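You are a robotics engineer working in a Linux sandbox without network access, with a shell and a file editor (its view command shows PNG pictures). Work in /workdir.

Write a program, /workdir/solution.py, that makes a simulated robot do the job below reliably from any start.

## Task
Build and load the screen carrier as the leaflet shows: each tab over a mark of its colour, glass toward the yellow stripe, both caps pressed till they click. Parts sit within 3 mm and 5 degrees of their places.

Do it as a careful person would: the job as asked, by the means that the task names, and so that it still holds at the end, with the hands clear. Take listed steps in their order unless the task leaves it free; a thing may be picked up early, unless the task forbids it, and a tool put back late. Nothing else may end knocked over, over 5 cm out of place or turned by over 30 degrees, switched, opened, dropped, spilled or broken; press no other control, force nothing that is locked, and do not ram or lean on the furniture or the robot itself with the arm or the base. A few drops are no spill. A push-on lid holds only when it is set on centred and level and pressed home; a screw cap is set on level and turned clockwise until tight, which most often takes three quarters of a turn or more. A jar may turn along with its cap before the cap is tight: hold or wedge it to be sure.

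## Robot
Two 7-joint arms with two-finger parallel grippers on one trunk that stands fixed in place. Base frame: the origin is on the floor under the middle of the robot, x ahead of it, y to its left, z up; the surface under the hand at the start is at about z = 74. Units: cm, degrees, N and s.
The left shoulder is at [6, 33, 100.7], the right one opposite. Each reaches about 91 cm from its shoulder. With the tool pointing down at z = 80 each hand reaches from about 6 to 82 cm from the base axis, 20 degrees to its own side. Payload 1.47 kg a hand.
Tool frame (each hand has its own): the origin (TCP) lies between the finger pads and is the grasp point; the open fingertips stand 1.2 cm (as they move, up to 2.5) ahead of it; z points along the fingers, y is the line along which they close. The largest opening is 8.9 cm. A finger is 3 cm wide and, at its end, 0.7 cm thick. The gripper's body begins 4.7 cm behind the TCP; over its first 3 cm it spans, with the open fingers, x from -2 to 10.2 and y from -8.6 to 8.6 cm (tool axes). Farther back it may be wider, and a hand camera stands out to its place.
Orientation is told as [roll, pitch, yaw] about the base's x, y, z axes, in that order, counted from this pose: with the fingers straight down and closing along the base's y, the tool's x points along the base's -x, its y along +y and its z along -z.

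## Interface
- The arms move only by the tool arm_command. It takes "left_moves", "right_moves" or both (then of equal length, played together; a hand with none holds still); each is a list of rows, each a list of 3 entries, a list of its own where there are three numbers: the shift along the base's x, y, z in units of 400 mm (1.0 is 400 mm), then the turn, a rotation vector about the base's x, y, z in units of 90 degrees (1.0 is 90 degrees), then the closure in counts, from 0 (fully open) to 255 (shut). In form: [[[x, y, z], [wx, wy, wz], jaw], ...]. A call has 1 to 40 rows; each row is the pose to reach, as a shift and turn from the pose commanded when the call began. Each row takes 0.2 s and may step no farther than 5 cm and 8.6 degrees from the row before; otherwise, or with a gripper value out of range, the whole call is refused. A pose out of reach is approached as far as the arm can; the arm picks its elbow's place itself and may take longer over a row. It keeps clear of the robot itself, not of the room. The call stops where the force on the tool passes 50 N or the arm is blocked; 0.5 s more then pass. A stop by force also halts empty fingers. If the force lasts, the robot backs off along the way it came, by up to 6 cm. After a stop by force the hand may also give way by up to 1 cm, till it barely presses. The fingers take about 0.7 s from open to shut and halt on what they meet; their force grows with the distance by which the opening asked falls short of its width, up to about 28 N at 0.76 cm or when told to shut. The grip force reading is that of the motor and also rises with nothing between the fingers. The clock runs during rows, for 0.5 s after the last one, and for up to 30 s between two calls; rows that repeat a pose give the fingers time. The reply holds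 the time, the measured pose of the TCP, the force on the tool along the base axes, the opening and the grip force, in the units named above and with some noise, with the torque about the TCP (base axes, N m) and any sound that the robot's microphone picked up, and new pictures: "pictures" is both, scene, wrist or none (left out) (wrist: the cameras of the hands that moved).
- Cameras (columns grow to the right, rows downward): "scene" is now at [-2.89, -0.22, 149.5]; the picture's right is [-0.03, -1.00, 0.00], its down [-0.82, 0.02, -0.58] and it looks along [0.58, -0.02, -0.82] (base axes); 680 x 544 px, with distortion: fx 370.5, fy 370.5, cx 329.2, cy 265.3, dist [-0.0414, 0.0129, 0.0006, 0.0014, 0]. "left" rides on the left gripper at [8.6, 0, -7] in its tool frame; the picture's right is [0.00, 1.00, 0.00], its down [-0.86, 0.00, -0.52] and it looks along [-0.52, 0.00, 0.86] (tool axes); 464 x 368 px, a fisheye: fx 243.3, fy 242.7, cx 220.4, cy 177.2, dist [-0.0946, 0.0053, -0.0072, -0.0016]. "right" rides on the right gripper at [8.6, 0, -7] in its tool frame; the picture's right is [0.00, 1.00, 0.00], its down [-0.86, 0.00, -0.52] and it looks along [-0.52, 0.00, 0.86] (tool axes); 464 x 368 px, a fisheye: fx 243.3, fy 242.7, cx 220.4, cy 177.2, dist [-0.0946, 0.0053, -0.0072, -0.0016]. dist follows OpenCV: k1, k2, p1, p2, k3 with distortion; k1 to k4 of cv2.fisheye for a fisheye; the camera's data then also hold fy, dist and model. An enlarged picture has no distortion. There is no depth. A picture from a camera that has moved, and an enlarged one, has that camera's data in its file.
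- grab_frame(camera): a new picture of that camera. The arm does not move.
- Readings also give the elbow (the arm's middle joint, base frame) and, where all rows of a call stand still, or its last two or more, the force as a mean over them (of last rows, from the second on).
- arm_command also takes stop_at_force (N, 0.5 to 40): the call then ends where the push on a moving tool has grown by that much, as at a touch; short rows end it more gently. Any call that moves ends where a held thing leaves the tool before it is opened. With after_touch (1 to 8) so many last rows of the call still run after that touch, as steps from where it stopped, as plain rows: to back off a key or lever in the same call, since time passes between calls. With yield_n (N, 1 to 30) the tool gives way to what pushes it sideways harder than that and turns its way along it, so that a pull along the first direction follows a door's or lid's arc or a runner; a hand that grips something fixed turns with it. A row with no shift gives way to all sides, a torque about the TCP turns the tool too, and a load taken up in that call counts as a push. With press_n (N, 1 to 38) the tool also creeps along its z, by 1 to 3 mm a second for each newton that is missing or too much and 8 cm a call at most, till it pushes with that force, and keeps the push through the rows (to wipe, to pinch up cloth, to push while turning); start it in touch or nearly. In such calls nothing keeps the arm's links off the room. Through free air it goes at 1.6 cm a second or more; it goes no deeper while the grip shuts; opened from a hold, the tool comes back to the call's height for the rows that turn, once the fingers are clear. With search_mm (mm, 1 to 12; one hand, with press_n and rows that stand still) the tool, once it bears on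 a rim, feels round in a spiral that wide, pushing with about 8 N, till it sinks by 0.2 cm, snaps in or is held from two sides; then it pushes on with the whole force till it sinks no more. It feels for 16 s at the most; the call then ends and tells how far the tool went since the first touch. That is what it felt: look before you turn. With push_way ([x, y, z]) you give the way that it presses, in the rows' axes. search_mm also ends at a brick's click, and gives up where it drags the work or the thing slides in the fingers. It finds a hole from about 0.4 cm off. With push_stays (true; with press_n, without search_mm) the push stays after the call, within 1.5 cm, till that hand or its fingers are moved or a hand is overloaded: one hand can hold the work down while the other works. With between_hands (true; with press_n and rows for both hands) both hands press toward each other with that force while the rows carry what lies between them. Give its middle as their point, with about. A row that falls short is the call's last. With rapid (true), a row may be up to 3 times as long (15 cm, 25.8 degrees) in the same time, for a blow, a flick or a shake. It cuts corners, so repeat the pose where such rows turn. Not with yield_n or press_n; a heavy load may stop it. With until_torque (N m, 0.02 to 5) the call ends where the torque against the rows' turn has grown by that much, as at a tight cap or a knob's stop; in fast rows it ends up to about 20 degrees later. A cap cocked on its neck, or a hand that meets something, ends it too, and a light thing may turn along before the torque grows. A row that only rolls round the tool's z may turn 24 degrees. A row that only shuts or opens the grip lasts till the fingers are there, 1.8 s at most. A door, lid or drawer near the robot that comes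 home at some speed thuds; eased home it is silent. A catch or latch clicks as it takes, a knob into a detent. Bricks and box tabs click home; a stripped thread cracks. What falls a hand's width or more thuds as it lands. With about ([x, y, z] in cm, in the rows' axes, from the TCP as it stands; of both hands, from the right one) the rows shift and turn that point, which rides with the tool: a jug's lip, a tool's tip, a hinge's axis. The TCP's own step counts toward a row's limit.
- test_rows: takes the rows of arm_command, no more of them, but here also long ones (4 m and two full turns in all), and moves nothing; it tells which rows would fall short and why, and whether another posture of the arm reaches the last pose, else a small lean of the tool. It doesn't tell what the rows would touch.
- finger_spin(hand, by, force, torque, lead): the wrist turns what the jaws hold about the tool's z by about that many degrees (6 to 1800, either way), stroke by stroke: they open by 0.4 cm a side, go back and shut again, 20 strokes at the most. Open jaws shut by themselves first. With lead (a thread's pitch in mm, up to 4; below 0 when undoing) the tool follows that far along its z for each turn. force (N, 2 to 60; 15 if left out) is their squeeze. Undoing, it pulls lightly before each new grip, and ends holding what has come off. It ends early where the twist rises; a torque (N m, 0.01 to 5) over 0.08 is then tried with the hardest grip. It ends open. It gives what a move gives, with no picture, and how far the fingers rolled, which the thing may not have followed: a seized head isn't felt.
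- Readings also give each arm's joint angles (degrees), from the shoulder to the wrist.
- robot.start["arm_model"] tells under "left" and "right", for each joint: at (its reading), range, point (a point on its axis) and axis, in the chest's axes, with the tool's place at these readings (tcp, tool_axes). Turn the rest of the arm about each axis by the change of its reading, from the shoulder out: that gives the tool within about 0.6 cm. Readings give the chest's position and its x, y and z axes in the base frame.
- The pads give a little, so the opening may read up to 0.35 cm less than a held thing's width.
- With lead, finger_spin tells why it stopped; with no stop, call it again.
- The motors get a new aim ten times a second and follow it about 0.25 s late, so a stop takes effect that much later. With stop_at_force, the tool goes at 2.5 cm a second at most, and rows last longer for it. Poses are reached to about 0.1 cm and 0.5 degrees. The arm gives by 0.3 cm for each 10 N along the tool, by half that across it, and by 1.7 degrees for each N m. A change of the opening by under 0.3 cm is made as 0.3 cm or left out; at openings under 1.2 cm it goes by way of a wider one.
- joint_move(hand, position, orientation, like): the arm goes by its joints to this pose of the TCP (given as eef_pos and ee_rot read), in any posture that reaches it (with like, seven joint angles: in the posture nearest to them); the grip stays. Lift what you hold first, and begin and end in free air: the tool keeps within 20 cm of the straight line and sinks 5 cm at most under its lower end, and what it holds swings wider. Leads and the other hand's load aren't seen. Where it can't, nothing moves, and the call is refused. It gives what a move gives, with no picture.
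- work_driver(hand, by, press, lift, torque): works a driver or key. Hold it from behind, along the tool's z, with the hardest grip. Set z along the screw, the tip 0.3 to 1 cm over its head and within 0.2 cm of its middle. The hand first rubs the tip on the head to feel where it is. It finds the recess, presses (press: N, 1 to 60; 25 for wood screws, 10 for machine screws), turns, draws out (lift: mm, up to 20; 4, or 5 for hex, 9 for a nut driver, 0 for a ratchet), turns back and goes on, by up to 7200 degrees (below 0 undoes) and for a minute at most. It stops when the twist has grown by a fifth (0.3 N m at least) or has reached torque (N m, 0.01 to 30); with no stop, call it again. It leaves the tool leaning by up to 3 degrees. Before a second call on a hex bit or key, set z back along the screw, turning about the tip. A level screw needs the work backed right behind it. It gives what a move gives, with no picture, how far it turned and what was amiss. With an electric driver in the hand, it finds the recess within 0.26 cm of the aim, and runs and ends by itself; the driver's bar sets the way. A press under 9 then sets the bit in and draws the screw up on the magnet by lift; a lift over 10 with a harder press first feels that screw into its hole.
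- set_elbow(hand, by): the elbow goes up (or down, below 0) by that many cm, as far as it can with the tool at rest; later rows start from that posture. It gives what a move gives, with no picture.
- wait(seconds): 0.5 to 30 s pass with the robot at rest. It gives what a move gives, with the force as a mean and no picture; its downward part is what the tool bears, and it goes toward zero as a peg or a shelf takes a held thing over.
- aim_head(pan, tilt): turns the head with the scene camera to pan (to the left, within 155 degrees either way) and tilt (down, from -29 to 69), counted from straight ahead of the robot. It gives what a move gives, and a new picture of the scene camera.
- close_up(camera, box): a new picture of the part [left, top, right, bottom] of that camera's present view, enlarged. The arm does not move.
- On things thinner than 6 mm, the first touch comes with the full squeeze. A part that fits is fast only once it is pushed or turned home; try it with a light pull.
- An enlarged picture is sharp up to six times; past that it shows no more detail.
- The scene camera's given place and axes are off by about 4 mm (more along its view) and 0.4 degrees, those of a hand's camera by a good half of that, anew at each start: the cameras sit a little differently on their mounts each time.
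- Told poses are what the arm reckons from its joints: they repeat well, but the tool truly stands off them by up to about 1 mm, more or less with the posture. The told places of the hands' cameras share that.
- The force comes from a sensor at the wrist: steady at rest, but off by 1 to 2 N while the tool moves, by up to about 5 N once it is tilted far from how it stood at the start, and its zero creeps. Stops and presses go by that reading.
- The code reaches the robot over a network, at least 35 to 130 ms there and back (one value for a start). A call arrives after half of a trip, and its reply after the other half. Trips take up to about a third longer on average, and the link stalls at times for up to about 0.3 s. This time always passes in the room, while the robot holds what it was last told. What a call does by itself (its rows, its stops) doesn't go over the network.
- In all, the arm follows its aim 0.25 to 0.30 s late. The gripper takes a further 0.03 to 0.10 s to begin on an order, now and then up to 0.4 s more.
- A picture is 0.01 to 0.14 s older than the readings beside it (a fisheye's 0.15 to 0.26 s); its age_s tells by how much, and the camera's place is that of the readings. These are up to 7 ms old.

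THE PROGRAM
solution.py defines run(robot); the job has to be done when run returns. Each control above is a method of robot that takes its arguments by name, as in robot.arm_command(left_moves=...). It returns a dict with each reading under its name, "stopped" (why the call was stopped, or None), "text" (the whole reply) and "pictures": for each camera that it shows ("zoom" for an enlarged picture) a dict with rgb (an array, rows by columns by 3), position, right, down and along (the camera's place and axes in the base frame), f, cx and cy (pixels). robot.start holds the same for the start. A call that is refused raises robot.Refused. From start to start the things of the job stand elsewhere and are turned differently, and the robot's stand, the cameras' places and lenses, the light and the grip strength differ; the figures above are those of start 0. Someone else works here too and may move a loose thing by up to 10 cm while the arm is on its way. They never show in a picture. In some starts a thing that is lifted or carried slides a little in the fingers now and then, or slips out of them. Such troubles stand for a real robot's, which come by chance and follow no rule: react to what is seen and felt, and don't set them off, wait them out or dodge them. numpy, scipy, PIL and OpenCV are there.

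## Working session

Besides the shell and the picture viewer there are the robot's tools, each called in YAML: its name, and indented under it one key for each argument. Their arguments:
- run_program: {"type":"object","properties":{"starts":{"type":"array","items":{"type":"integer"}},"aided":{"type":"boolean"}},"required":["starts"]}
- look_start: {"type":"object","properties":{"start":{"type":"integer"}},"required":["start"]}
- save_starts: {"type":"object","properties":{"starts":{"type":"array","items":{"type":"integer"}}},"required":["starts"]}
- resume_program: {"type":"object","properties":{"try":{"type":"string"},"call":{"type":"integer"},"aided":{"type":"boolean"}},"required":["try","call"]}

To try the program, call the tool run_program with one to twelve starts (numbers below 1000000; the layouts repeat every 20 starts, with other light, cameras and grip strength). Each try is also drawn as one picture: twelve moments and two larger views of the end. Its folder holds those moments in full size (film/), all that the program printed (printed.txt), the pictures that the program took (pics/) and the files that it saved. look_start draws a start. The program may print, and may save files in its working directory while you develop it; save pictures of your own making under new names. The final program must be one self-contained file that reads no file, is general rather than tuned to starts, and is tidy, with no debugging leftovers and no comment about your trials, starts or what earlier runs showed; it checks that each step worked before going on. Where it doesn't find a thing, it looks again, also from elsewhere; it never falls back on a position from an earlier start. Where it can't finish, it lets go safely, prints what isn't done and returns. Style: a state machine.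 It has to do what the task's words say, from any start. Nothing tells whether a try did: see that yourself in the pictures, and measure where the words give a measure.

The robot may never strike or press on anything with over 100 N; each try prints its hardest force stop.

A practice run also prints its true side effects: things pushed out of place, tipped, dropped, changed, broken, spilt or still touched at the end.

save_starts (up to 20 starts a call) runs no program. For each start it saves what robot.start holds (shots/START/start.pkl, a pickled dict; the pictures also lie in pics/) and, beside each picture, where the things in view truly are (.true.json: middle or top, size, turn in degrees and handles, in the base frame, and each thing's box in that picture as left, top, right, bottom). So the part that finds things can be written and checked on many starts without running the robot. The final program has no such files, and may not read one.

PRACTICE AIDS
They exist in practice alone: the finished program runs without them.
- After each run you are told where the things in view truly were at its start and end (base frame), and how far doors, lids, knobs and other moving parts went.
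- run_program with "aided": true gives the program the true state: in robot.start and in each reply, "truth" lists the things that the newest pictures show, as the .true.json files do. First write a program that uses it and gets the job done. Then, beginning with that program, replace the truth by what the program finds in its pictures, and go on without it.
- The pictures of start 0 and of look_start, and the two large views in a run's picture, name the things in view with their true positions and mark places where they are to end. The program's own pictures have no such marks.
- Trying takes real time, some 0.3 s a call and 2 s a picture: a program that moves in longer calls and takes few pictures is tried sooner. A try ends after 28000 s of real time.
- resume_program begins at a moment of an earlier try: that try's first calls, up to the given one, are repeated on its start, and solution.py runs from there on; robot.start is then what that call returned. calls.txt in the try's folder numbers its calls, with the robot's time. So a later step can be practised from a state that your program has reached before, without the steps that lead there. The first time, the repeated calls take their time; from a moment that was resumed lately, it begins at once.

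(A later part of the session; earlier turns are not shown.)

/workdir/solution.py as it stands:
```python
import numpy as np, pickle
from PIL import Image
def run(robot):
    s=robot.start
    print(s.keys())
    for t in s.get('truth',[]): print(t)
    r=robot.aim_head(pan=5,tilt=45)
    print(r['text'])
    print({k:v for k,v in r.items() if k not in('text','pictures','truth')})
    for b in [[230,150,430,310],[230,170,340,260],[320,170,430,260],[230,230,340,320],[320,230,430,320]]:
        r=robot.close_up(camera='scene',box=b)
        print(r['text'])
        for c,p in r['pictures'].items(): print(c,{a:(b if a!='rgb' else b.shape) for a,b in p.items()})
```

View /workdir/view/a.png

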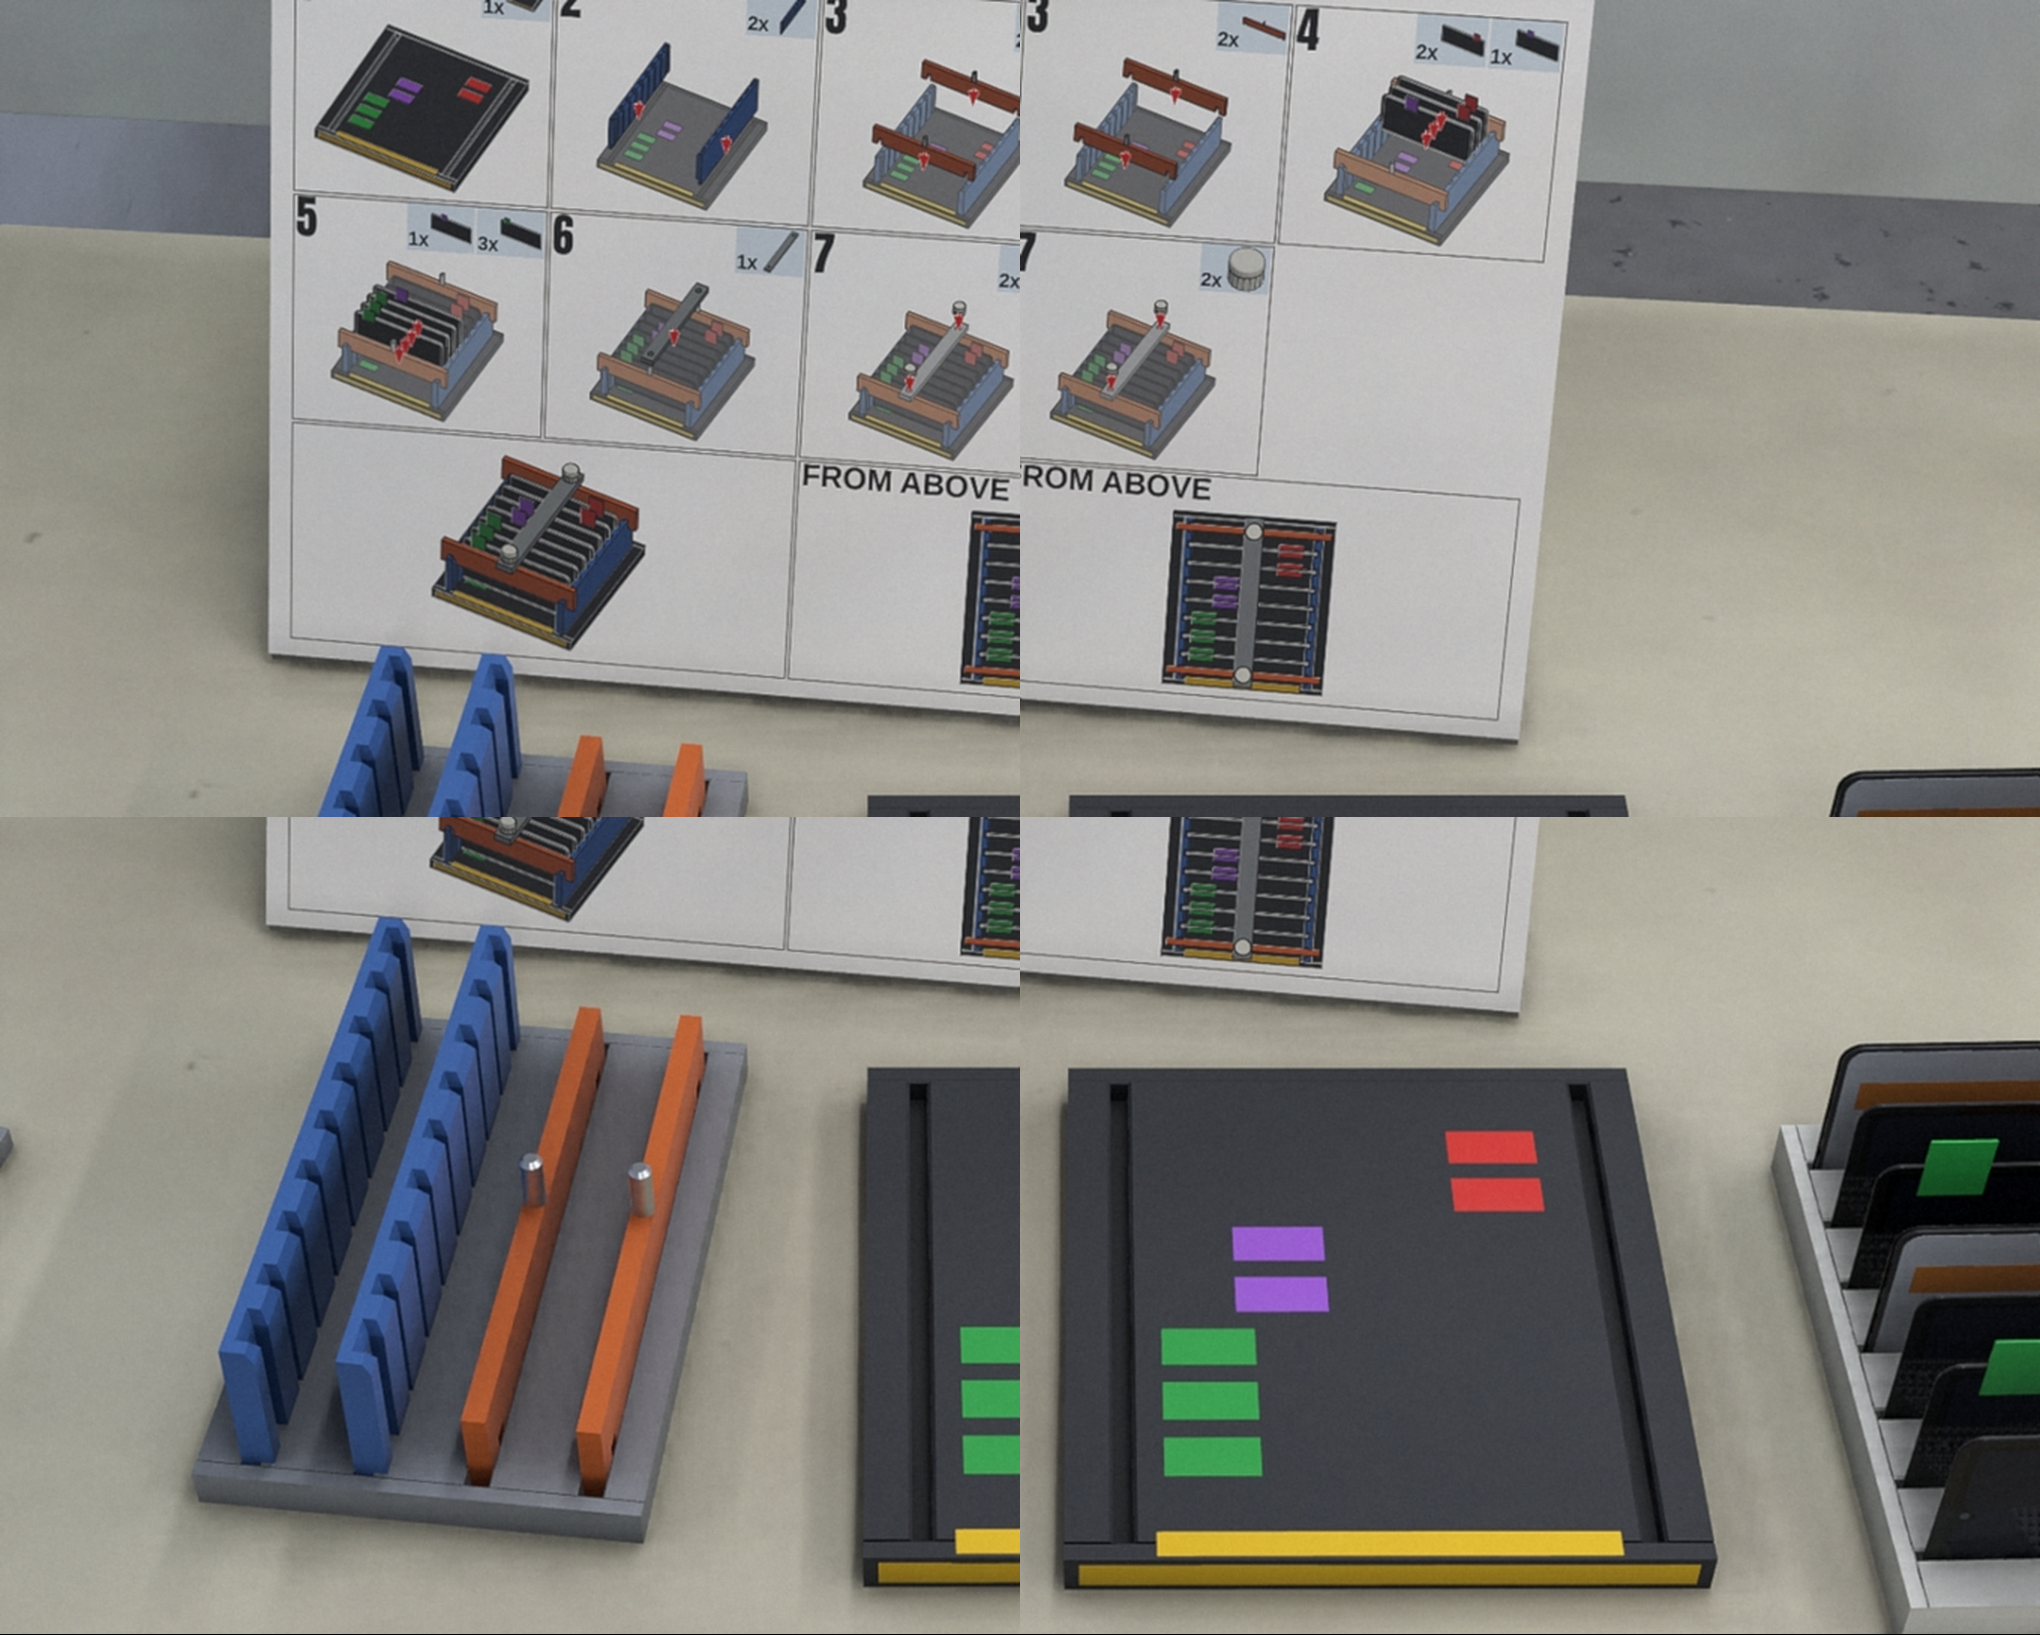

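```bash
cd /workdir; cat > dev/reach.py <<'E'
import json,glob,pickle,numpy as np
L=np.array([6,33.]);Rr=np.array([6,-33.])
for n in range(20):
    T={}
    for c in ['scene','left','right']:
        for x in json.load(open(f'shots/{n}/pics/000_{c}.true.json'))['things']:
            T[(x['name'],tuple(x['centre']))]=x
    T=list(T.values())
    g=lambda k:[x for x in T if k in x['name']]
    d=lambda p,s:np.linalg.norm(np.array(p[:2])-s)
    b=g('base')[0]; a=np.radians(b['yaw']); ex=np.array([np.cos(a),np.sin(a)]); ey=np.array([-np.sin(a),np.cos(a)]); c=np.array(b['centre'][:2])
    f=lambda p:f"{d(p,L):.0f}/{d(p,Rr):.0f}"
    far=max(g('tabbed'),key=lambda x:x['centre'][0])
    print(n,'yaw',b['yaw'],'pan',[f(x['centre']) for x in g('ribbed')],'rail',[f(x['centre']) for x in g('notched')],'bar',f(g('keeper')[0]['centre']),'farscr',far['centre'][:2],f(far['centre']),'caps',[f(x['centre']) for x in g('cap')],
      '| grooves',f(c+8.5*ex),f(c-8.5*ex),'pins',f(c+9.5*ey),f(c-9.5*ey))
for n in range(20):
    s=pickle.load(open(f'shots/{n}/start.pkl','rb'))
    P=s['pictures']
    from scipy.spatial.transform import Rotation as Ro
    o=''
    for h in ['left','right']:
        R=Ro.from_euler('xyz',s[h+'_ee_rot'],degrees=True).as_matrix()@np.diag([-1,1,-1.])
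        p=P[h]
        o+=f" {np.round(R.T@(p['position']-s[h+'_eef_pos']),2)} {np.round(R.T@p['along'],3)} f{p['f']} {p['cx']},{p['cy']} {p['rgb'].shape}"
    p=P['scene']
    print(n,o,'|',p['f'],p['rgb'].shape,p['position'])
E
python dev/reach.py
```

```text
0 yaw -83.0 pan ['41/68', '43/65'] rail ['44/63', '46/60'] bar 49/84 farscr [58.0, -28.7] 81/52 caps ['93/54', '86/61'] | grooves 64/49 52/56 pins 65/60 52/43
1 yaw -88.0 pan ['52/75', '53/72'] rail ['54/70', '56/68'] bar 47/83 farscr [61.6, -30.5] 84/56 caps ['89/38', '93/52'] | grooves 73/56 62/62 pins 75/67 60/50
2 yaw 91.0 pan ['58/90', '58/88'] rail ['58/85', '59/82'] bar 72/111 farscr [68.5, -18.2] 81/64 caps ['78/42', '87/73'] | grooves 56/69 64/60 pins 52/56 68/72
3 yaw -90.0 pan ['54/72', '55/69'] rail ['56/66', '58/64'] bar 64/88 farscr [69.1, -31.2] 90/63 caps ['102/68', '83/39'] | grooves 73/54 63/61 pins 75/66 61/49
4 yaw -75.0 pan ['57/82', '58/79'] rail ['58/76', '59/74'] bar 56/92 farscr [69.8, -32.3] 91/64 caps ['86/37', '68/34'] | grooves 70/56 57/60 pins 70/67 58/48
5 yaw -103.0 pan ['52/79', '53/77'] rail ['54/74', '55/72'] bar 49/85 farscr [70.5, -29.4] 90/65 caps ['69/42', '76/41'] | grooves 66/56 60/68 pins 72/69 54/55
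6 yaw 102.0 pan ['45/70', '47/67'] rail ['48/64', '50/62'] bar 49/84 farscr [68.5, -33.2] 91/63 caps ['103/54', '72/40'] | grooves 57/59 70/54 pins 58/47 70/65
7 yaw -2.0 pan ['57/91', '58/88'] rail ['58/86', '59/84'] bar 71/109 farscr [78.4, -14.7] 87/75 caps ['97/74'] | grooves 67/76 52/63 pins 57/75 63/63
8 yaw -99.0 pan ['59/87', '59/84'] rail ['58/81', '58/78'] bar 63/100 farscr [75.3, -22.5] 89/70 caps ['93/56', '71/46'] | grooves 72/65 67/75 pins 78/78 60/63
9 yaw -91.0 pan ['56/85', '56/82'] rail ['56/79', '57/77'] bar 65/104 farscr [67.3, -22.1] 82/62 caps ['96/67', '84/47'] | grooves 64/61 57/71 pins 69/73 52/58
10 yaw -83.0 pan ['64/90', '65/87'] rail ['65/85', '66/82'] bar 59/95 farscr [79.6, -21.4] 92/75 caps ['71/49', '98/60'] | grooves 75/69 65/76 pins 78/81 62/63
11 yaw -74.0 pan ['63/85', '64/82'] rail ['65/80', '66/78'] bar 55/92 farscr [79.7, -30.4] 97/74 caps ['103/68', '83/51'] | grooves 77/65 64/68 pins 77/76 65/57
12 yaw 171.0 pan ['66/99', '66/96'] rail ['65/94', '65/91'] bar 65/108 farscr [77.7, -16.5] 87/74 caps ['95/83', '87/60'] | grooves 55/69 72/80 pins 66/68 62/81
13 yaw 179.0 pan ['40/70', '41/67'] rail ['43/65', '45/62'] bar 39/83 farscr [49.0, -30.4] 77/43 caps ['87/61', '88/42'] | grooves 51/45 64/59 pins 64/47 52/58
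14 yaw -85.0 pan ['60/85', '61/82'] rail ['61/80', '62/77'] bar 55/93 farscr [74.0, -26.2] 90/68 caps ['97/60', '90/51'] | grooves 75/65 65/71 pins 77/76 62/59
15 yaw -92.0 pan ['50/82', '50/79'] rail ['50/76', '50/73'] bar 64/103 farscr [65.7, -20.7] 80/61 caps ['93/71', '97/69'] | grooves 64/60 56/70 pins 68/73 51/58
16 yaw 93.0 pan ['58/78', '58/75'] rail ['59/73', '59/70'] bar 68/92 farscr [69.7, -29.1] 89/64 caps ['101/66', '112/86'] | grooves 71/73 81/67 pins 68/61 84/79
17 yaw 171.0 pan ['47/81', '47/78'] rail ['48/75', '49/72'] bar 46/88 farscr [61.1, -23.9] 79/56 caps ['72/63', '82/36'] | grooves 46/50 61/62 pins 58/49 50/63
18 yaw 88.0 pan ['54/90', '54/86'] rail ['54/84', '54/81'] bar 53/98 farscr [68.9, -13.5] 78/66 caps ['57/45', '88/51'] | grooves 50/70 57/59 pins 45/58 62/71
19 yaw 0.0 pan ['58/85', '58/82'] rail ['58/79', '58/76'] bar 55/93 farscr [74.0, -24.0] 89/69 caps ['99/64', '83/44'] | grooves 66/65 52/51 pins 54/63 64/53
0  [ 8.61  0.02 -7.04] [-0.518  0.     0.855] f243.3 220.4,177.2 (368, 464, 3) [ 8.64  0.03 -7.02] [-0.518  0.     0.855] f243.3 220.4,177.2 (368, 464, 3) | 370.5 (544, 680, 3) [ -2.89  -0.22 149.5 ]
1  [ 8.62  0.03 -7.05] [-0.516  0.     0.857] f243.3 220.4,177.2 (368, 464, 3) [ 8.66  0.04 -7.01] [-0.516 -0.001  0.856] f243.3 220.4,177.2 (368, 464, 3) | 310.8 (544, 680, 3) [ -2.73  -0.59 149.72]
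2  [ 8.59 -0.01 -7.06] [-0.517  0.001  0.856] f243.3 220.4,177.2 (368, 464, 3) [ 8.67 -0.04 -7.02] [-0.517  0.001  0.856] f243.3 220.4,177.2 (368, 464, 3) | 270.7 (544, 680, 3) [ -1.73  -0.26 151.31]
3  [ 8.53  0.01 -7.05] [-0.518 -0.001  0.855] f243.3 220.4,177.2 (368, 464, 3) [ 8.51  0.07 -7.04] [-0.517 -0.001  0.856] f243.3 220.4,177.2 (368, 464, 3) | 271.1 (544, 680, 3) [ -2.49  -0.67 150.06]
4  [ 8.71 -0.02 -6.99] [-0.516 -0.001  0.857] f243.3 220.4,177.2 (368, 464, 3) [ 8.61 -0.12 -7.03] [-0.516 -0.001  0.857] f243.3 220.4,177.2 (368, 464, 3) | 287.2 (544, 680, 3) [-2.6600e+00 -1.3000e-01  1.4979e+02]
5  [ 8.49  0.   -7.09] [-0.516  0.001  0.856] f243.3 220.4,177.2 (368, 464, 3) [ 8.47  0.04 -7.03] [-0.516  0.001  0.856] f243.3 220.4,177.2 (368, 464, 3) | 333.8 (544, 680, 3) [ -1.77   0.91 151.31]
6  [ 8.63 -0.01 -7.05] [-0.517 -0.002  0.856] f243.3 220.4,177.2 (368, 464, 3) [ 8.63 -0.05 -7.01] [-0.516 -0.003  0.857] f243.3 220.4,177.2 (368, 464, 3) | 323.7 (544, 680, 3) [ -1.9   -1.26 151.13]
7  [ 8.55 -0.05 -7.09] [-0.518 -0.     0.856] f243.3 220.4,177.2 (368, 464, 3) [ 8.49 -0.08 -7.02] [-0.517  0.001  0.856] f243.3 220.4,177.2 (368, 464, 3) | 333.5 (544, 680, 3) [ -1.24   0.16 151.74]
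8  [ 8.62 -0.01 -7.06] [-0.516  0.     0.856] f243.3 220.4,177.2 (368, 464, 3) [ 8.67 -0.04 -7.03] [-0.517 -0.001  0.856] f243.3 220.4,177.2 (368, 464, 3) | 331.9 (544, 680, 3) [ -2.43   0.74 150.16]
9  [ 8.53 -0.06 -7.06] [-0.516  0.001  0.856] f243.3 220.4,177.2 (368, 464, 3) [ 8.46 -0.04 -7.01] [-0.516  0.001  0.856] f243.3 220.4,177.2 (368, 464, 3) | 362.3 (544, 680, 3) [ -2.41   0.31 150.14]
10  [ 8.57 -0.04 -7.04] [-0.516  0.002  0.857] f243.3 220.4,177.2 (368, 464, 3) [ 8.58 -0.07 -7.02] [-0.516  0.001  0.856] f243.3 220.4,177.2 (368, 464, 3) | 378.5 (544, 680, 3) [ -2.23  -0.31 150.42]
11  [ 8.53  0.   -7.07] [-0.518 -0.     0.856] f243.3 220.4,177.2 (368, 464, 3) [ 8.47 -0.03 -7.02] [-0.516 -0.001  0.856] f243.3 220.4,177.2 (368, 464, 3) | 278.0 (544, 680, 3) [ -3.01   1.06 149.44]
12  [ 8.59  0.04 -7.06] [-0.518 -0.001  0.855] f243.3 220.4,177.2 (368, 464, 3) [ 8.68  0.04 -7.02] [-0.517 -0.     0.856] f243.3 220.4,177.2 (368, 464, 3) | 286.6 (544, 680, 3) [ -2.39   1.37 150.34]
13  [ 8.54 -0.03 -7.06] [-0.517  0.     0.856] f243.3 220.4,177.2 (368, 464, 3) [ 8.46 -0.01 -7.04] [-0.517 -0.     0.856] f243.3 220.4,177.2 (368, 464, 3) | 275.6 (544, 680, 3) [-3.060e+00 -1.100e-01  1.493e+02]
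14  [ 8.56 -0.09 -7.07] [-0.518 -0.001  0.855] f243.3 220.4,177.2 (368, 464, 3) [ 8.51 -0.1  -7.03] [-0.518 -0.001  0.855] f243.3 220.4,177.2 (368, 464, 3) | 322.4 (544, 680, 3) [ -1.55   0.49 151.71]
15  [ 8.6   0.01 -7.06] [-0.517 -0.002  0.856] f243.3 220.4,177.2 (368, 464, 3) [ 8.65  0.   -7.  ] [-0.517 -0.002  0.856] f243.3 220.4,177.2 (368, 464, 3) | 349.4 (544, 680, 3) [ -2.55   0.15 149.95]
16  [ 8.56 -0.08 -7.05] [-0.517  0.001  0.856] f243.3 220.4,177.2 (368, 464, 3) [ 8.53 -0.1  -7.03] [-0.516  0.     0.856] f243.3 220.4,177.2 (368, 464, 3) | 276.0 (544, 680, 3) [ -2.76  -0.62 149.69]
17  [ 8.5   0.01 -7.08] [-0.516  0.002  0.857] f243.3 220.4,177.2 (368, 464, 3) [ 8.47  0.04 -7.04] [-0.517  0.001  0.856] f243.3 220.4,177.2 (368, 464, 3) | 270.8 (544, 680, 3) [ -2.74   0.2  149.68]
18  [ 8.52  0.03 -7.07] [-0.518 -0.001  0.855] f243.3 220.4,177.2 (368, 464, 3) [ 8.54  0.13 -7.01] [-0.519 -0.001  0.855] f243.3 220.4,177.2 (368, 464, 3) | 353.5 (544, 680, 3) [ -2.67   1.33 149.92]
19  [ 8.6   0.09 -7.06] [-0.516 -0.     0.856] f243.3 220.4,177.2 (368, 464, 3) [ 8.67  0.08 -7.02] [-0.516  0.     0.856] f243.3 220.4,177.2 (368, 464, 3) | 353.2 (544, 680, 3) [ -2.46   0.61 150.11]
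```

```bash
cd /workdir; cat > dev/lib0.py <<'E'
import numpy as np, pickle, time
import cv2
from scipy.spatial.transform import Rotation as Ro
R0=np.diag([-1.,1,-1])
def rpy(r,p,y): return Ro.from_euler('xyz',[r,p,y],degrees=True).as_matrix()@R0
def Rz(a): return Ro.from_euler('z',a,degrees=True).as_matrix()
def Ry(a): return Ro.from_euler('y',a,degrees=True).as_matrix()
def Rx(a): return Ro.from_euler('x',a,degrees=True).as_matrix()
class Bot:
    def __init__(s,robot):
        s.r=robot; s.st=robot.start; s.jaw={'left':0,'right':0}; s.n=0; s.log=[]
    def pose(s,h): return np.array(s.st[h+'_eef_pos']),rpy(*s.st[h+'_ee_rot'])
    def upd(s,r):
        if 'left_eef_pos' in r: s.st=r
        return r
    def show(s,h,tag=''):
        t=s.st
        print(f"{tag:14s} t={t['time']} {h} p={t[h+'_eef_pos']} r={t[h+'_ee_rot']} F={t[h+'_wrist_force']} M={t[h+'_moment']} o={t[h+'_opening']} g={t[h+'_grasp_force']} j={t[h+'_joint angles']} stop={t['stopped']}")
    def move(s,h,p=None,R=None,jaw=None,step=4.,astep=8.,hold=0,**kw):
        p0,Ra=s.pose(h)
        p=p0 if p is None else np.array(p,float); R=Ra if R is None else R
        if jaw is not None: s.jaw[h]=jaw
        w=Ro.from_matrix(R@Ra.T).as_rotvec(degrees=True); d=p-p0
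        n=int(max(1,np.ceil(np.linalg.norm(d)/step),np.ceil(np.linalg.norm(w)/astep)))
        rows=[[list(d*k/n/40),list(w*k/n/90),s.jaw[h]] for k in range(1,n+1)]
        rows+=[rows[-1]]*hold
        rows=[[[float(v) for v in a],[float(v) for v in b],c] for a,b,c in rows]
        return s.upd(s.r.arm_command(**{h+'_moves':rows},**kw))
    def rel(s,h,d,**kw):
        p,R=s.pose(h); return s.move(h,p+np.array(d,float),**kw)
    def jm(s,h,p,R,like=None):
        o=Ro.from_matrix(R@R0.T).as_euler('xyz',degrees=True)
        kw={} if like is None else {'like':like}
        return s.upd(s.r.joint_move(hand=h,position=[float(v) for v in p],orientation=[float(v) for v in o],**kw))
    def grab(s,c):
        r=s.upd(s.r.grab_frame(camera=c)); return r['pictures'][c]
    def zoom(s,c,box):
        r=s.r.close_up(camera=c,box=[int(v) for v in box]); return r['pictures']['zoom']
def fish(pic,P):
    P=np.atleast_2d(P)-pic['position']
    x,y,z=P@pic['right'],P@pic['down'],P@pic['along']
    if pic.get('model')=='fisheye':
        r=np.hypot(x,y)+1e-12; t=np.arctan2(r,z); k=pic['dist']
        td=t*(1+k[0]*t**2+k[1]*t**4+k[2]*t**6+k[3]*t**8)
        return np.c_[pic['f']*td*x/r+pic['cx'],pic['fy']*td*y/r+pic['cy']]
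    x,y=x/z,y/z
    if pic.get('model')=='radial':
        k1,k2,p1,p2,k3=pic['dist']; r2=x*x+y*y; g=1+k1*r2+k2*r2*r2+k3*r2**3
        x,y=x*g+2*p1*x*y+p2*(r2+2*x*x),y*g+p1*(r2+2*y*y)+2*p2*x*y
    return np.c_[pic['f']*x+pic['cx'],pic.get('fy',pic['f'])*y+pic['cy']]
E
cat > dev/e1.py <<'E'
def run(robot):
    b=Bot(robot)
    T=robot.start['truth']
    base=[t for t in T if t['name']=='carrier base'][0]
    # left hand over panel holder
    b.move('right',[40,-50,105],rpy(0,0,0)); b.show('right')
    h='left'
    def view(h,cam,yaw,pitch,boxes):
        R=Rz(yaw)@Ry(pitch)@R0
        p=np.array(cam)-R@np.array([8.6,0,-7])
        b.move(h,p,R); b.show(h,'view')
        b.grab(h)
        for bx in boxes:
            z=b.zoom(h,bx); print({k:v for k,v in z.items() if k!='rgb'},z['rgb'].shape)
    b.move(h,[45,15,105],rpy(0,0,60)); b.show(h)
    view(h,[46,17,103],90,31,[[100,70,340,290],[100,110,220,250],[220,110,340,250]])
    view(h,[46,-5,100],90,0,[[100,0,340,250]])
    view(h,[49.6,-5,100],97,31,[[100,70,340,290]])
    view(h,[46,-3,90],90,-25,[[60,60,380,290],[60,100,220,250],[220,100,380,250]])
E
cat dev/lib0.py dev/e1.py > solution.py
```

```text
(no output)
```

run_program:
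  starts: [0]
  aided: true

```text
start 0: the program ran to its end; ended at 13 s after 18 calls; force stops 0; side effects: none; picture: runs/004_start0/film.png
truly, at the start (base frame, cm): carrier base middle [49.6, -5.1, 74.8], turned -83.0 degrees; ribbed side panel middle [45.8, 22.2, 77.8], turned -87.0 degrees; notched cross rail middle [46.2, 15.0, 77.3], turned 3.0 degrees; ribbed side panel middle [46.0, 18.5, 77.8], turned -87.0 degrees; notched cross rail middle [46.4, 11.2, 77.3], turned 3.0 degrees; keeper bar middle [54.6, 35.8, 74.5], turned 98.0 degrees; green-tabbed screen middle [52.2, -28.6, 78.9], turned -91.0 degrees; green-tabbed screen middle [43.5, -28.5, 78.9], turned -91.0 degrees; green-tabbed screen middle [58.0, -28.7, 78.9], turned 89.0 degrees; purple-tabbed screen middle [40.6, -28.5, 79.0], turned -91.0 degrees; purple-tabbed screen middle [49.3, -28.6, 79.0], turned 89.0 degrees; red-tabbed screen middle [46.4, -28.5, 79.1], turned -91.0 degrees; red-tabbed screen middle [55.1, -28.6, 79.1], turned -91.0 degrees; locking cap middle [59.6, -42.6, 74.8], turned -136.0 degrees; locking cap middle [66.4, -28.7, 74.8], turned 134.0 degrees; slotted screen holder middle [49.3, -28.6, 75.1], turned -91.0 degrees
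truly, at the end (base frame, cm): carrier base middle [49.6, -5.1, 74.8], turned -83.0 degrees; ribbed side panel middle [45.8, 22.2, 77.8], turned -87.0 degrees; notched cross rail middle [46.2, 15.0, 77.3], turned 3.0 degrees; ribbed side panel middle [46.0, 18.5, 77.8], turned -87.0 degrees; notched cross rail middle [46.4, 11.2, 77.3], turned 3.0 degrees; keeper bar middle [54.6, 35.8, 74.5], turned 98.0 degrees; green-tabbed screen middle [52.2, -28.6, 78.9], turned -91.0 degrees; green-tabbed screen middle [43.5, -28.5, 78.9], turned -91.0 degrees; green-tabbed screen middle [58.0, -28.7, 78.9], turned 89.0 degrees; purple-tabbed screen middle [40.6, -28.5, 79.0], turned -91.0 degrees; purple-tabbed screen middle [49.3, -28.6, 79.0], turned 89.0 degrees; red-tabbed screen middle [46.4, -28.5, 79.1], turned -91.0 degrees; red-tabbed screen middle [55.1, -28.6, 79.1], turned -91.0 degrees; locking cap middle [59.6, -42.6, 74.8], turned -136.0 degrees; locking cap middle [66.4, -28.7, 74.8], turned 134.0 degrees; slotted panel holder middle [46.1, 16.9, 74.7], turned -87.0 degrees
16.84, 102.96]), 'right': array([-1.    ,  0.0019, -0.001 ]), 'down': array([0.0019, 1.    , 0.0063]), 'along': array([ 0.001 ,  0.0063, -1.    ]), 'f': 369.8, 'cx': 232.8, 'cy': 224.9, 'age_s': 0.218} (464, 464, 3)
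{'position': array([ 45.93,  16.85, 102.96]), 'right': array([-1.0e+00,  1.9e-03, -9.0e-04]), 'down': array([0.0019, 1.    , 0.0063]), 'along': array([ 0.001 ,  0.0063, -1.    ]), 'f': 684.7, 'cx': 432.3, 'cy': 221.7, 'age_s': 0.221} (464, 464, 3)
{'position': array([ 45.93,  16.85, 102.96]), 'right': array([-1.0e+00,  1.8e-03, -9.0e-04]), 'down': array([0.0018, 1.    , 0.0063]), 'along': array([ 9.0e-04,  6.3e-03, -1.0e+00]), 'f': 685.9, 'cx': 34.1, 'cy': 221.7, 'age_s': 0.215} (464, 464, 3)
view           t=9.1 left p=[46.04, 3.82, 93.01] r=[0.0, 0.1, 90.1] F=[0.2, 0.1, 0.3] M=[-0.02, 0.03, 0.0] o=8.89 g=0.1 j=[28.1, 7.0, 8.3, 114.9, -1.1, 58.2, -53.0] stop=None
{'position': array([ 46.  ,  -4.73, 100.09]), 'right': array([-1.0e+00, -2.5e-03, -8.0e-04]), 'down': array([-0.0026,  0.8566,  0.516 ]), 'along': array([-6.000e-04,  5.160e-01, -8.566e-01]), 'f': 284.0, 'cx': 233.0, 'cy': 353.6, 'age_s': 0.216} (464, 464, 3)
view           t=10.6 left p=[49.08, -1.34, 89.63] r=[0.0, 30.8, 97.1] F=[-0.4, 0.1, 0.5] M=[0.02, -0.03, 0.05] o=8.89 g=0.1 j=[20.5, 10.5, 13.2, 123.8, 41.7, 32.1, -83.1] stop=None
{'position': array([ 49.5 ,  -4.99, 100.07]), 'right': array([-9.92e-01, -1.26e-01, -9.00e-04]), 'down': array([-0.126 ,  0.992 ,  0.0047]), 'along': array([ 3.0e-04,  4.8e-03, -1.0e+00]), 'f': 369.8, 'cx': 232.8, 'cy': 224.9, 'age_s': 0.214} (464, 464, 3)
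view           t=13.1 left p=[46.05, 7.86, 87.23] r=[0.3, -24.8, 89.8] F=[0.7, 0.9, -0.4] M=[-0.11, 0.09, 0.04] o=8.89 g=0.0 j=[36.8, 19.1, 4.2, 108.2, -20.9, 71.1, -39.1] stop=None
{'position': array([46.  , -2.87, 90.01]), 'right': array([-1.0e+00, -9.0e-04,  5.6e-03]), 'down': array([0.0042, 0.5589, 0.8292]), 'along': array([-0.0039,  0.8292, -0.5589]), 'f': 237.3, 'cx': 232.8, 'cy': 236.3, 'age_s': 0.215} (464, 464, 3)
{'position': array([45.99, -2.89, 90.03]), 'right': array([-1.    , -0.001 ,  0.0055]), 'down': array([0.0041, 0.5591, 0.8291]), 'along': array([-0.004 ,  0.8291, -0.5591]), 'f': 525.8, 'cx': 464.8, 'cy': 239.1, 'age_s': 0.219} (464, 464, 3)
{'position': array([45.98, -2.92, 90.03]), 'right': array([-1.0e+00, -8.0e-04,  5.6e-03]), 'down': array([0.0043, 0.5592, 0.8291]), 'along': array([-0.0038,  0.8291, -0.5591]), 'f': 527.9, 'cx': 0.8, 'cy': 239.1, 'age_s': 0.222} (464, 464, 3)
```

```bash
cd /workdir; cat > dev/sheet.py <<'E'
import sys,glob
from PIL import Image, ImageDraw
run=glob.glob(f'runs/{sys.argv[1]}_*')[0] if not '/' in sys.argv[1] else sys.argv[1]
sel=sys.argv[2].split(',') ; cols=int(sys.argv[3]) if len(sys.argv)>3 else 3; sz=int(sys.argv[4]) if len(sys.argv)>4 else 600
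ids=[]
for s in sel:
    if '-' in s: a,b=s.split('-'); ids+=list(range(int(a),int(b)+1))
    else: ids.append(int(s))
fs=[f for i in ids for f in sorted(glob.glob(f'{run}/pics/{i:03d}_*.png'))]
ims=[Image.open(f).convert('RGB') for f in fs]
hh=max(int(sz*i.height/max(i.width,i.height)) for i in ims)
W=Image.new('RGB',(cols*sz,((len(fs)+cols-1)//cols)*hh))
for k,(f,im) in enumerate(zip(fs,ims)):
    s=sz/max(im.size); im=im.resize((int(im.width*s),int(im.height*s)),Image.LANCZOS)
    ImageDraw.Draw(im).text((3,3),f.split('/')[-1],fill=(255,255,0))
    W.paste(im,((k%cols)*sz,(k//cols)*hh))
W.save('view/a.png')
E
ls runs/004_start0/pics | grep png | tr '\n' ' '; grep -v "^{" runs/004_start0/printed.txt; python dev/sheet.py 004 1-12 3 620
```

```text
000_left.png 000_right.png 000_scene.png 005_left.png 006_zoom.png 007_zoom.png 008_zoom.png 010_left.png 011_zoom.png 013_left.png 014_zoom.png 017_left.png 018_zoom.png 019_zoom.png 020_zoom.png                t=1.4 right p=[39.96, -49.98, 105.01] r=[0.1, -0.1, 0.0] F=[-0.2, 0.2, -0.1] M=[-0.03, -0.03, 0.0] o=8.89 g=0.1 j=[-70.5, -24.9, 35.8, 122.3, 14.7, 78.6, 139.8] stop=None
               t=3.6 left p=[45.03, 15.05, 105.03] r=[-0.2, 0.1, 60.1] F=[0.0, 0.3, 0.1] M=[-0.05, 0.01, 0.0] o=8.89 g=0.0 j=[21.7, -9.8, 2.7, 113.8, 0.5, 75.8, -95.6] stop=None
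view           t=6.3 left p=[45.99, 20.6, 92.51] r=[0.0, 30.8, 89.8] F=[-0.4, -0.2, 0.3] M=[0.05, -0.03, 0.05] o=8.89 g=0.0 j=[15.5, -7.7, -11.7, 136.4, 36.5, 55.0, -108.7] stop=None
view           t=9.1 left p=[46.04, 3.82, 93.01] r=[0.0, 0.1, 90.1] F=[0.2, 0.1, 0.3] M=[-0.02, 0.03, 0.0] o=8.89 g=0.1 j=[28.1, 7.0, 8.3, 114.9, -1.1, 58.2, -53.0] stop=None
view           t=10.6 left p=[49.08, -1.34, 89.63] r=[0.0, 30.8, 97.1] F=[-0.4, 0.1, 0.5] M=[0.02, -0.03, 0.05] o=8.89 g=0.1 j=[20.5, 10.5, 13.2, 123.8, 41.7, 32.1, -83.1] stop=None
view           t=13.1 left p=[46.05, 7.86, 87.23] r=[0.3, -24.8, 89.8] F=[0.7, 0.9, -0.4] M=[-0.11, 0.09, 0.04] o=8.89 g=0.0 j=[36.8, 19.1, 4.2, 108.2, -20.9, 71.1, -39.1] stop=None
```

View /workdir/view/a.png

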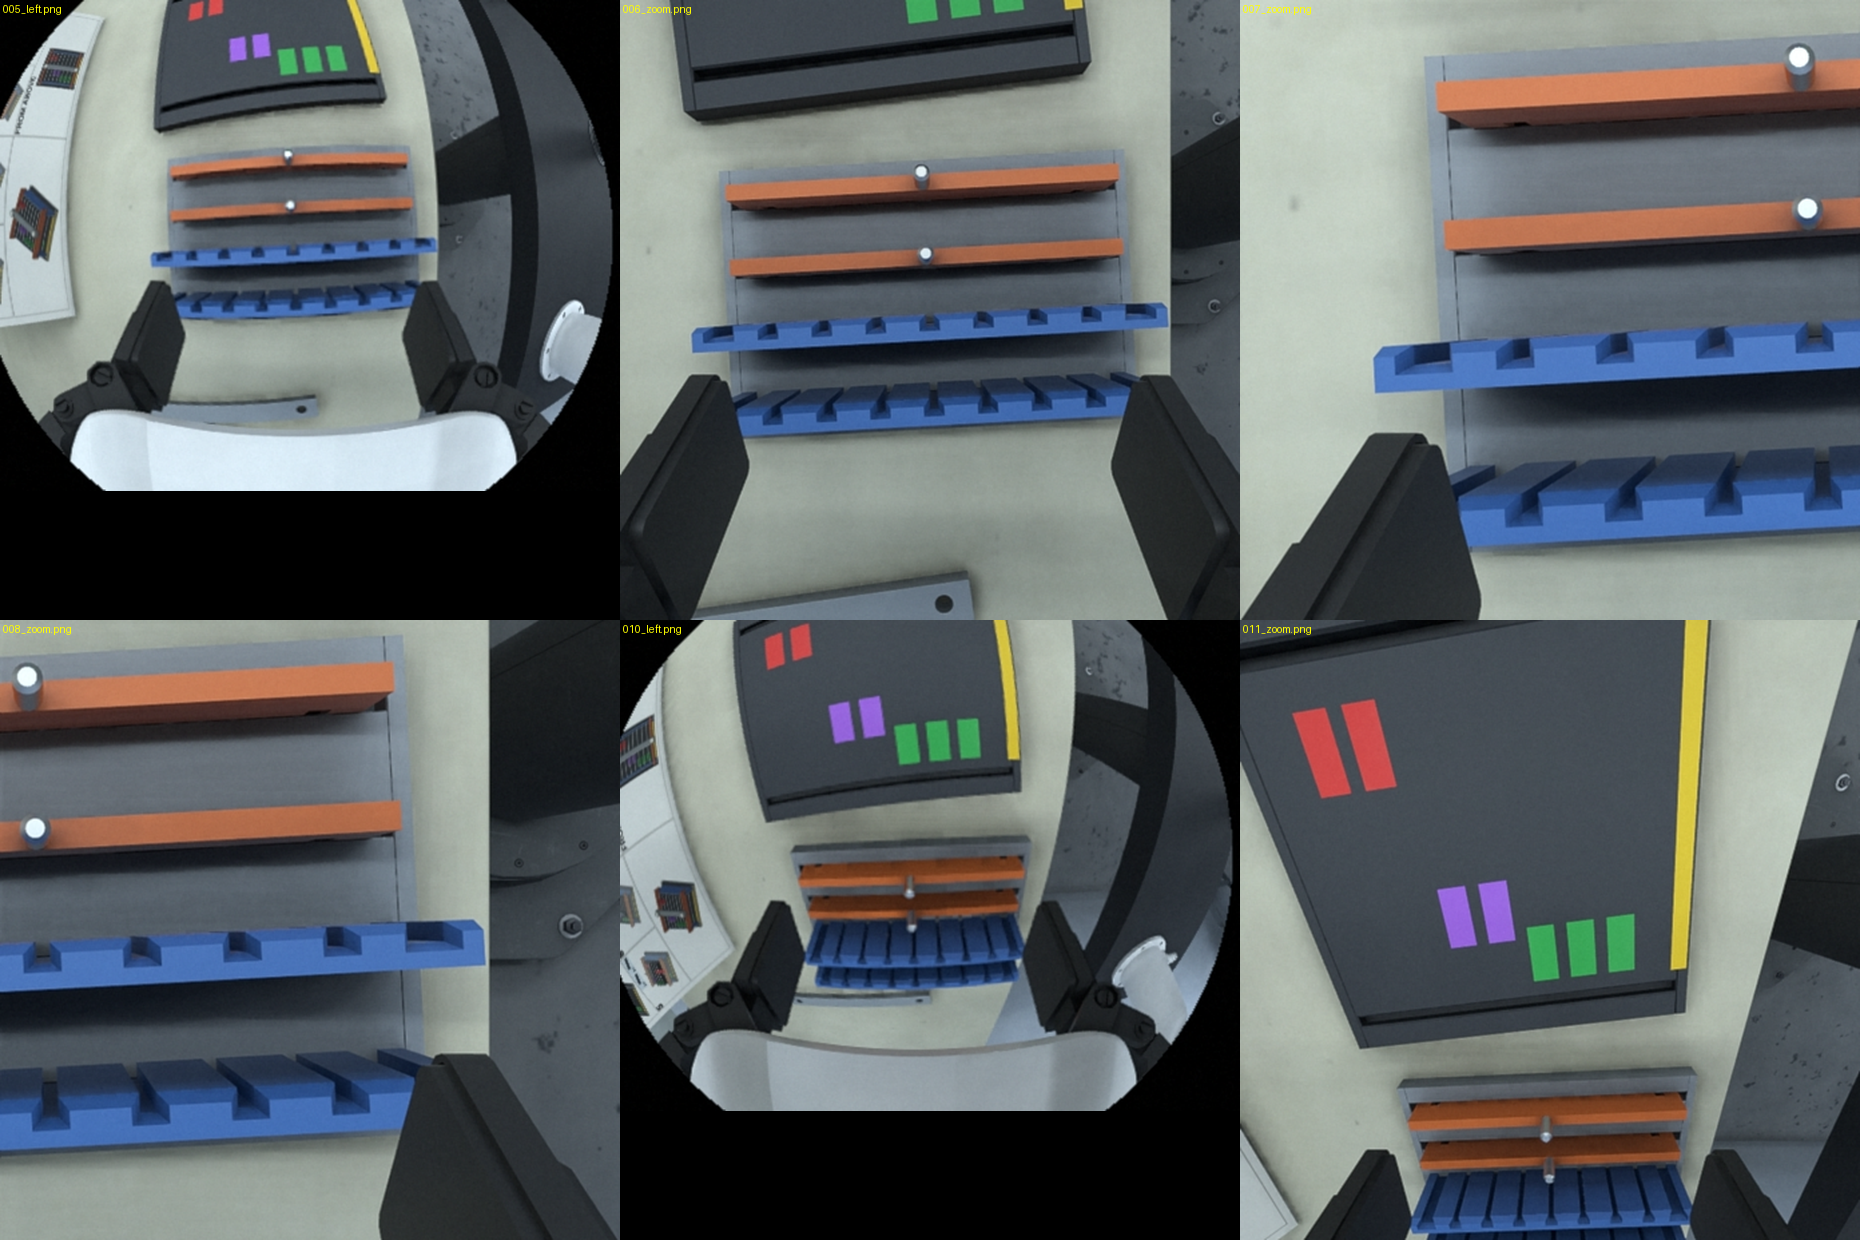

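```bash
cd /workdir; python dev/sheet.py 004 14,18-20 2 800
```

```text
(no output)
```

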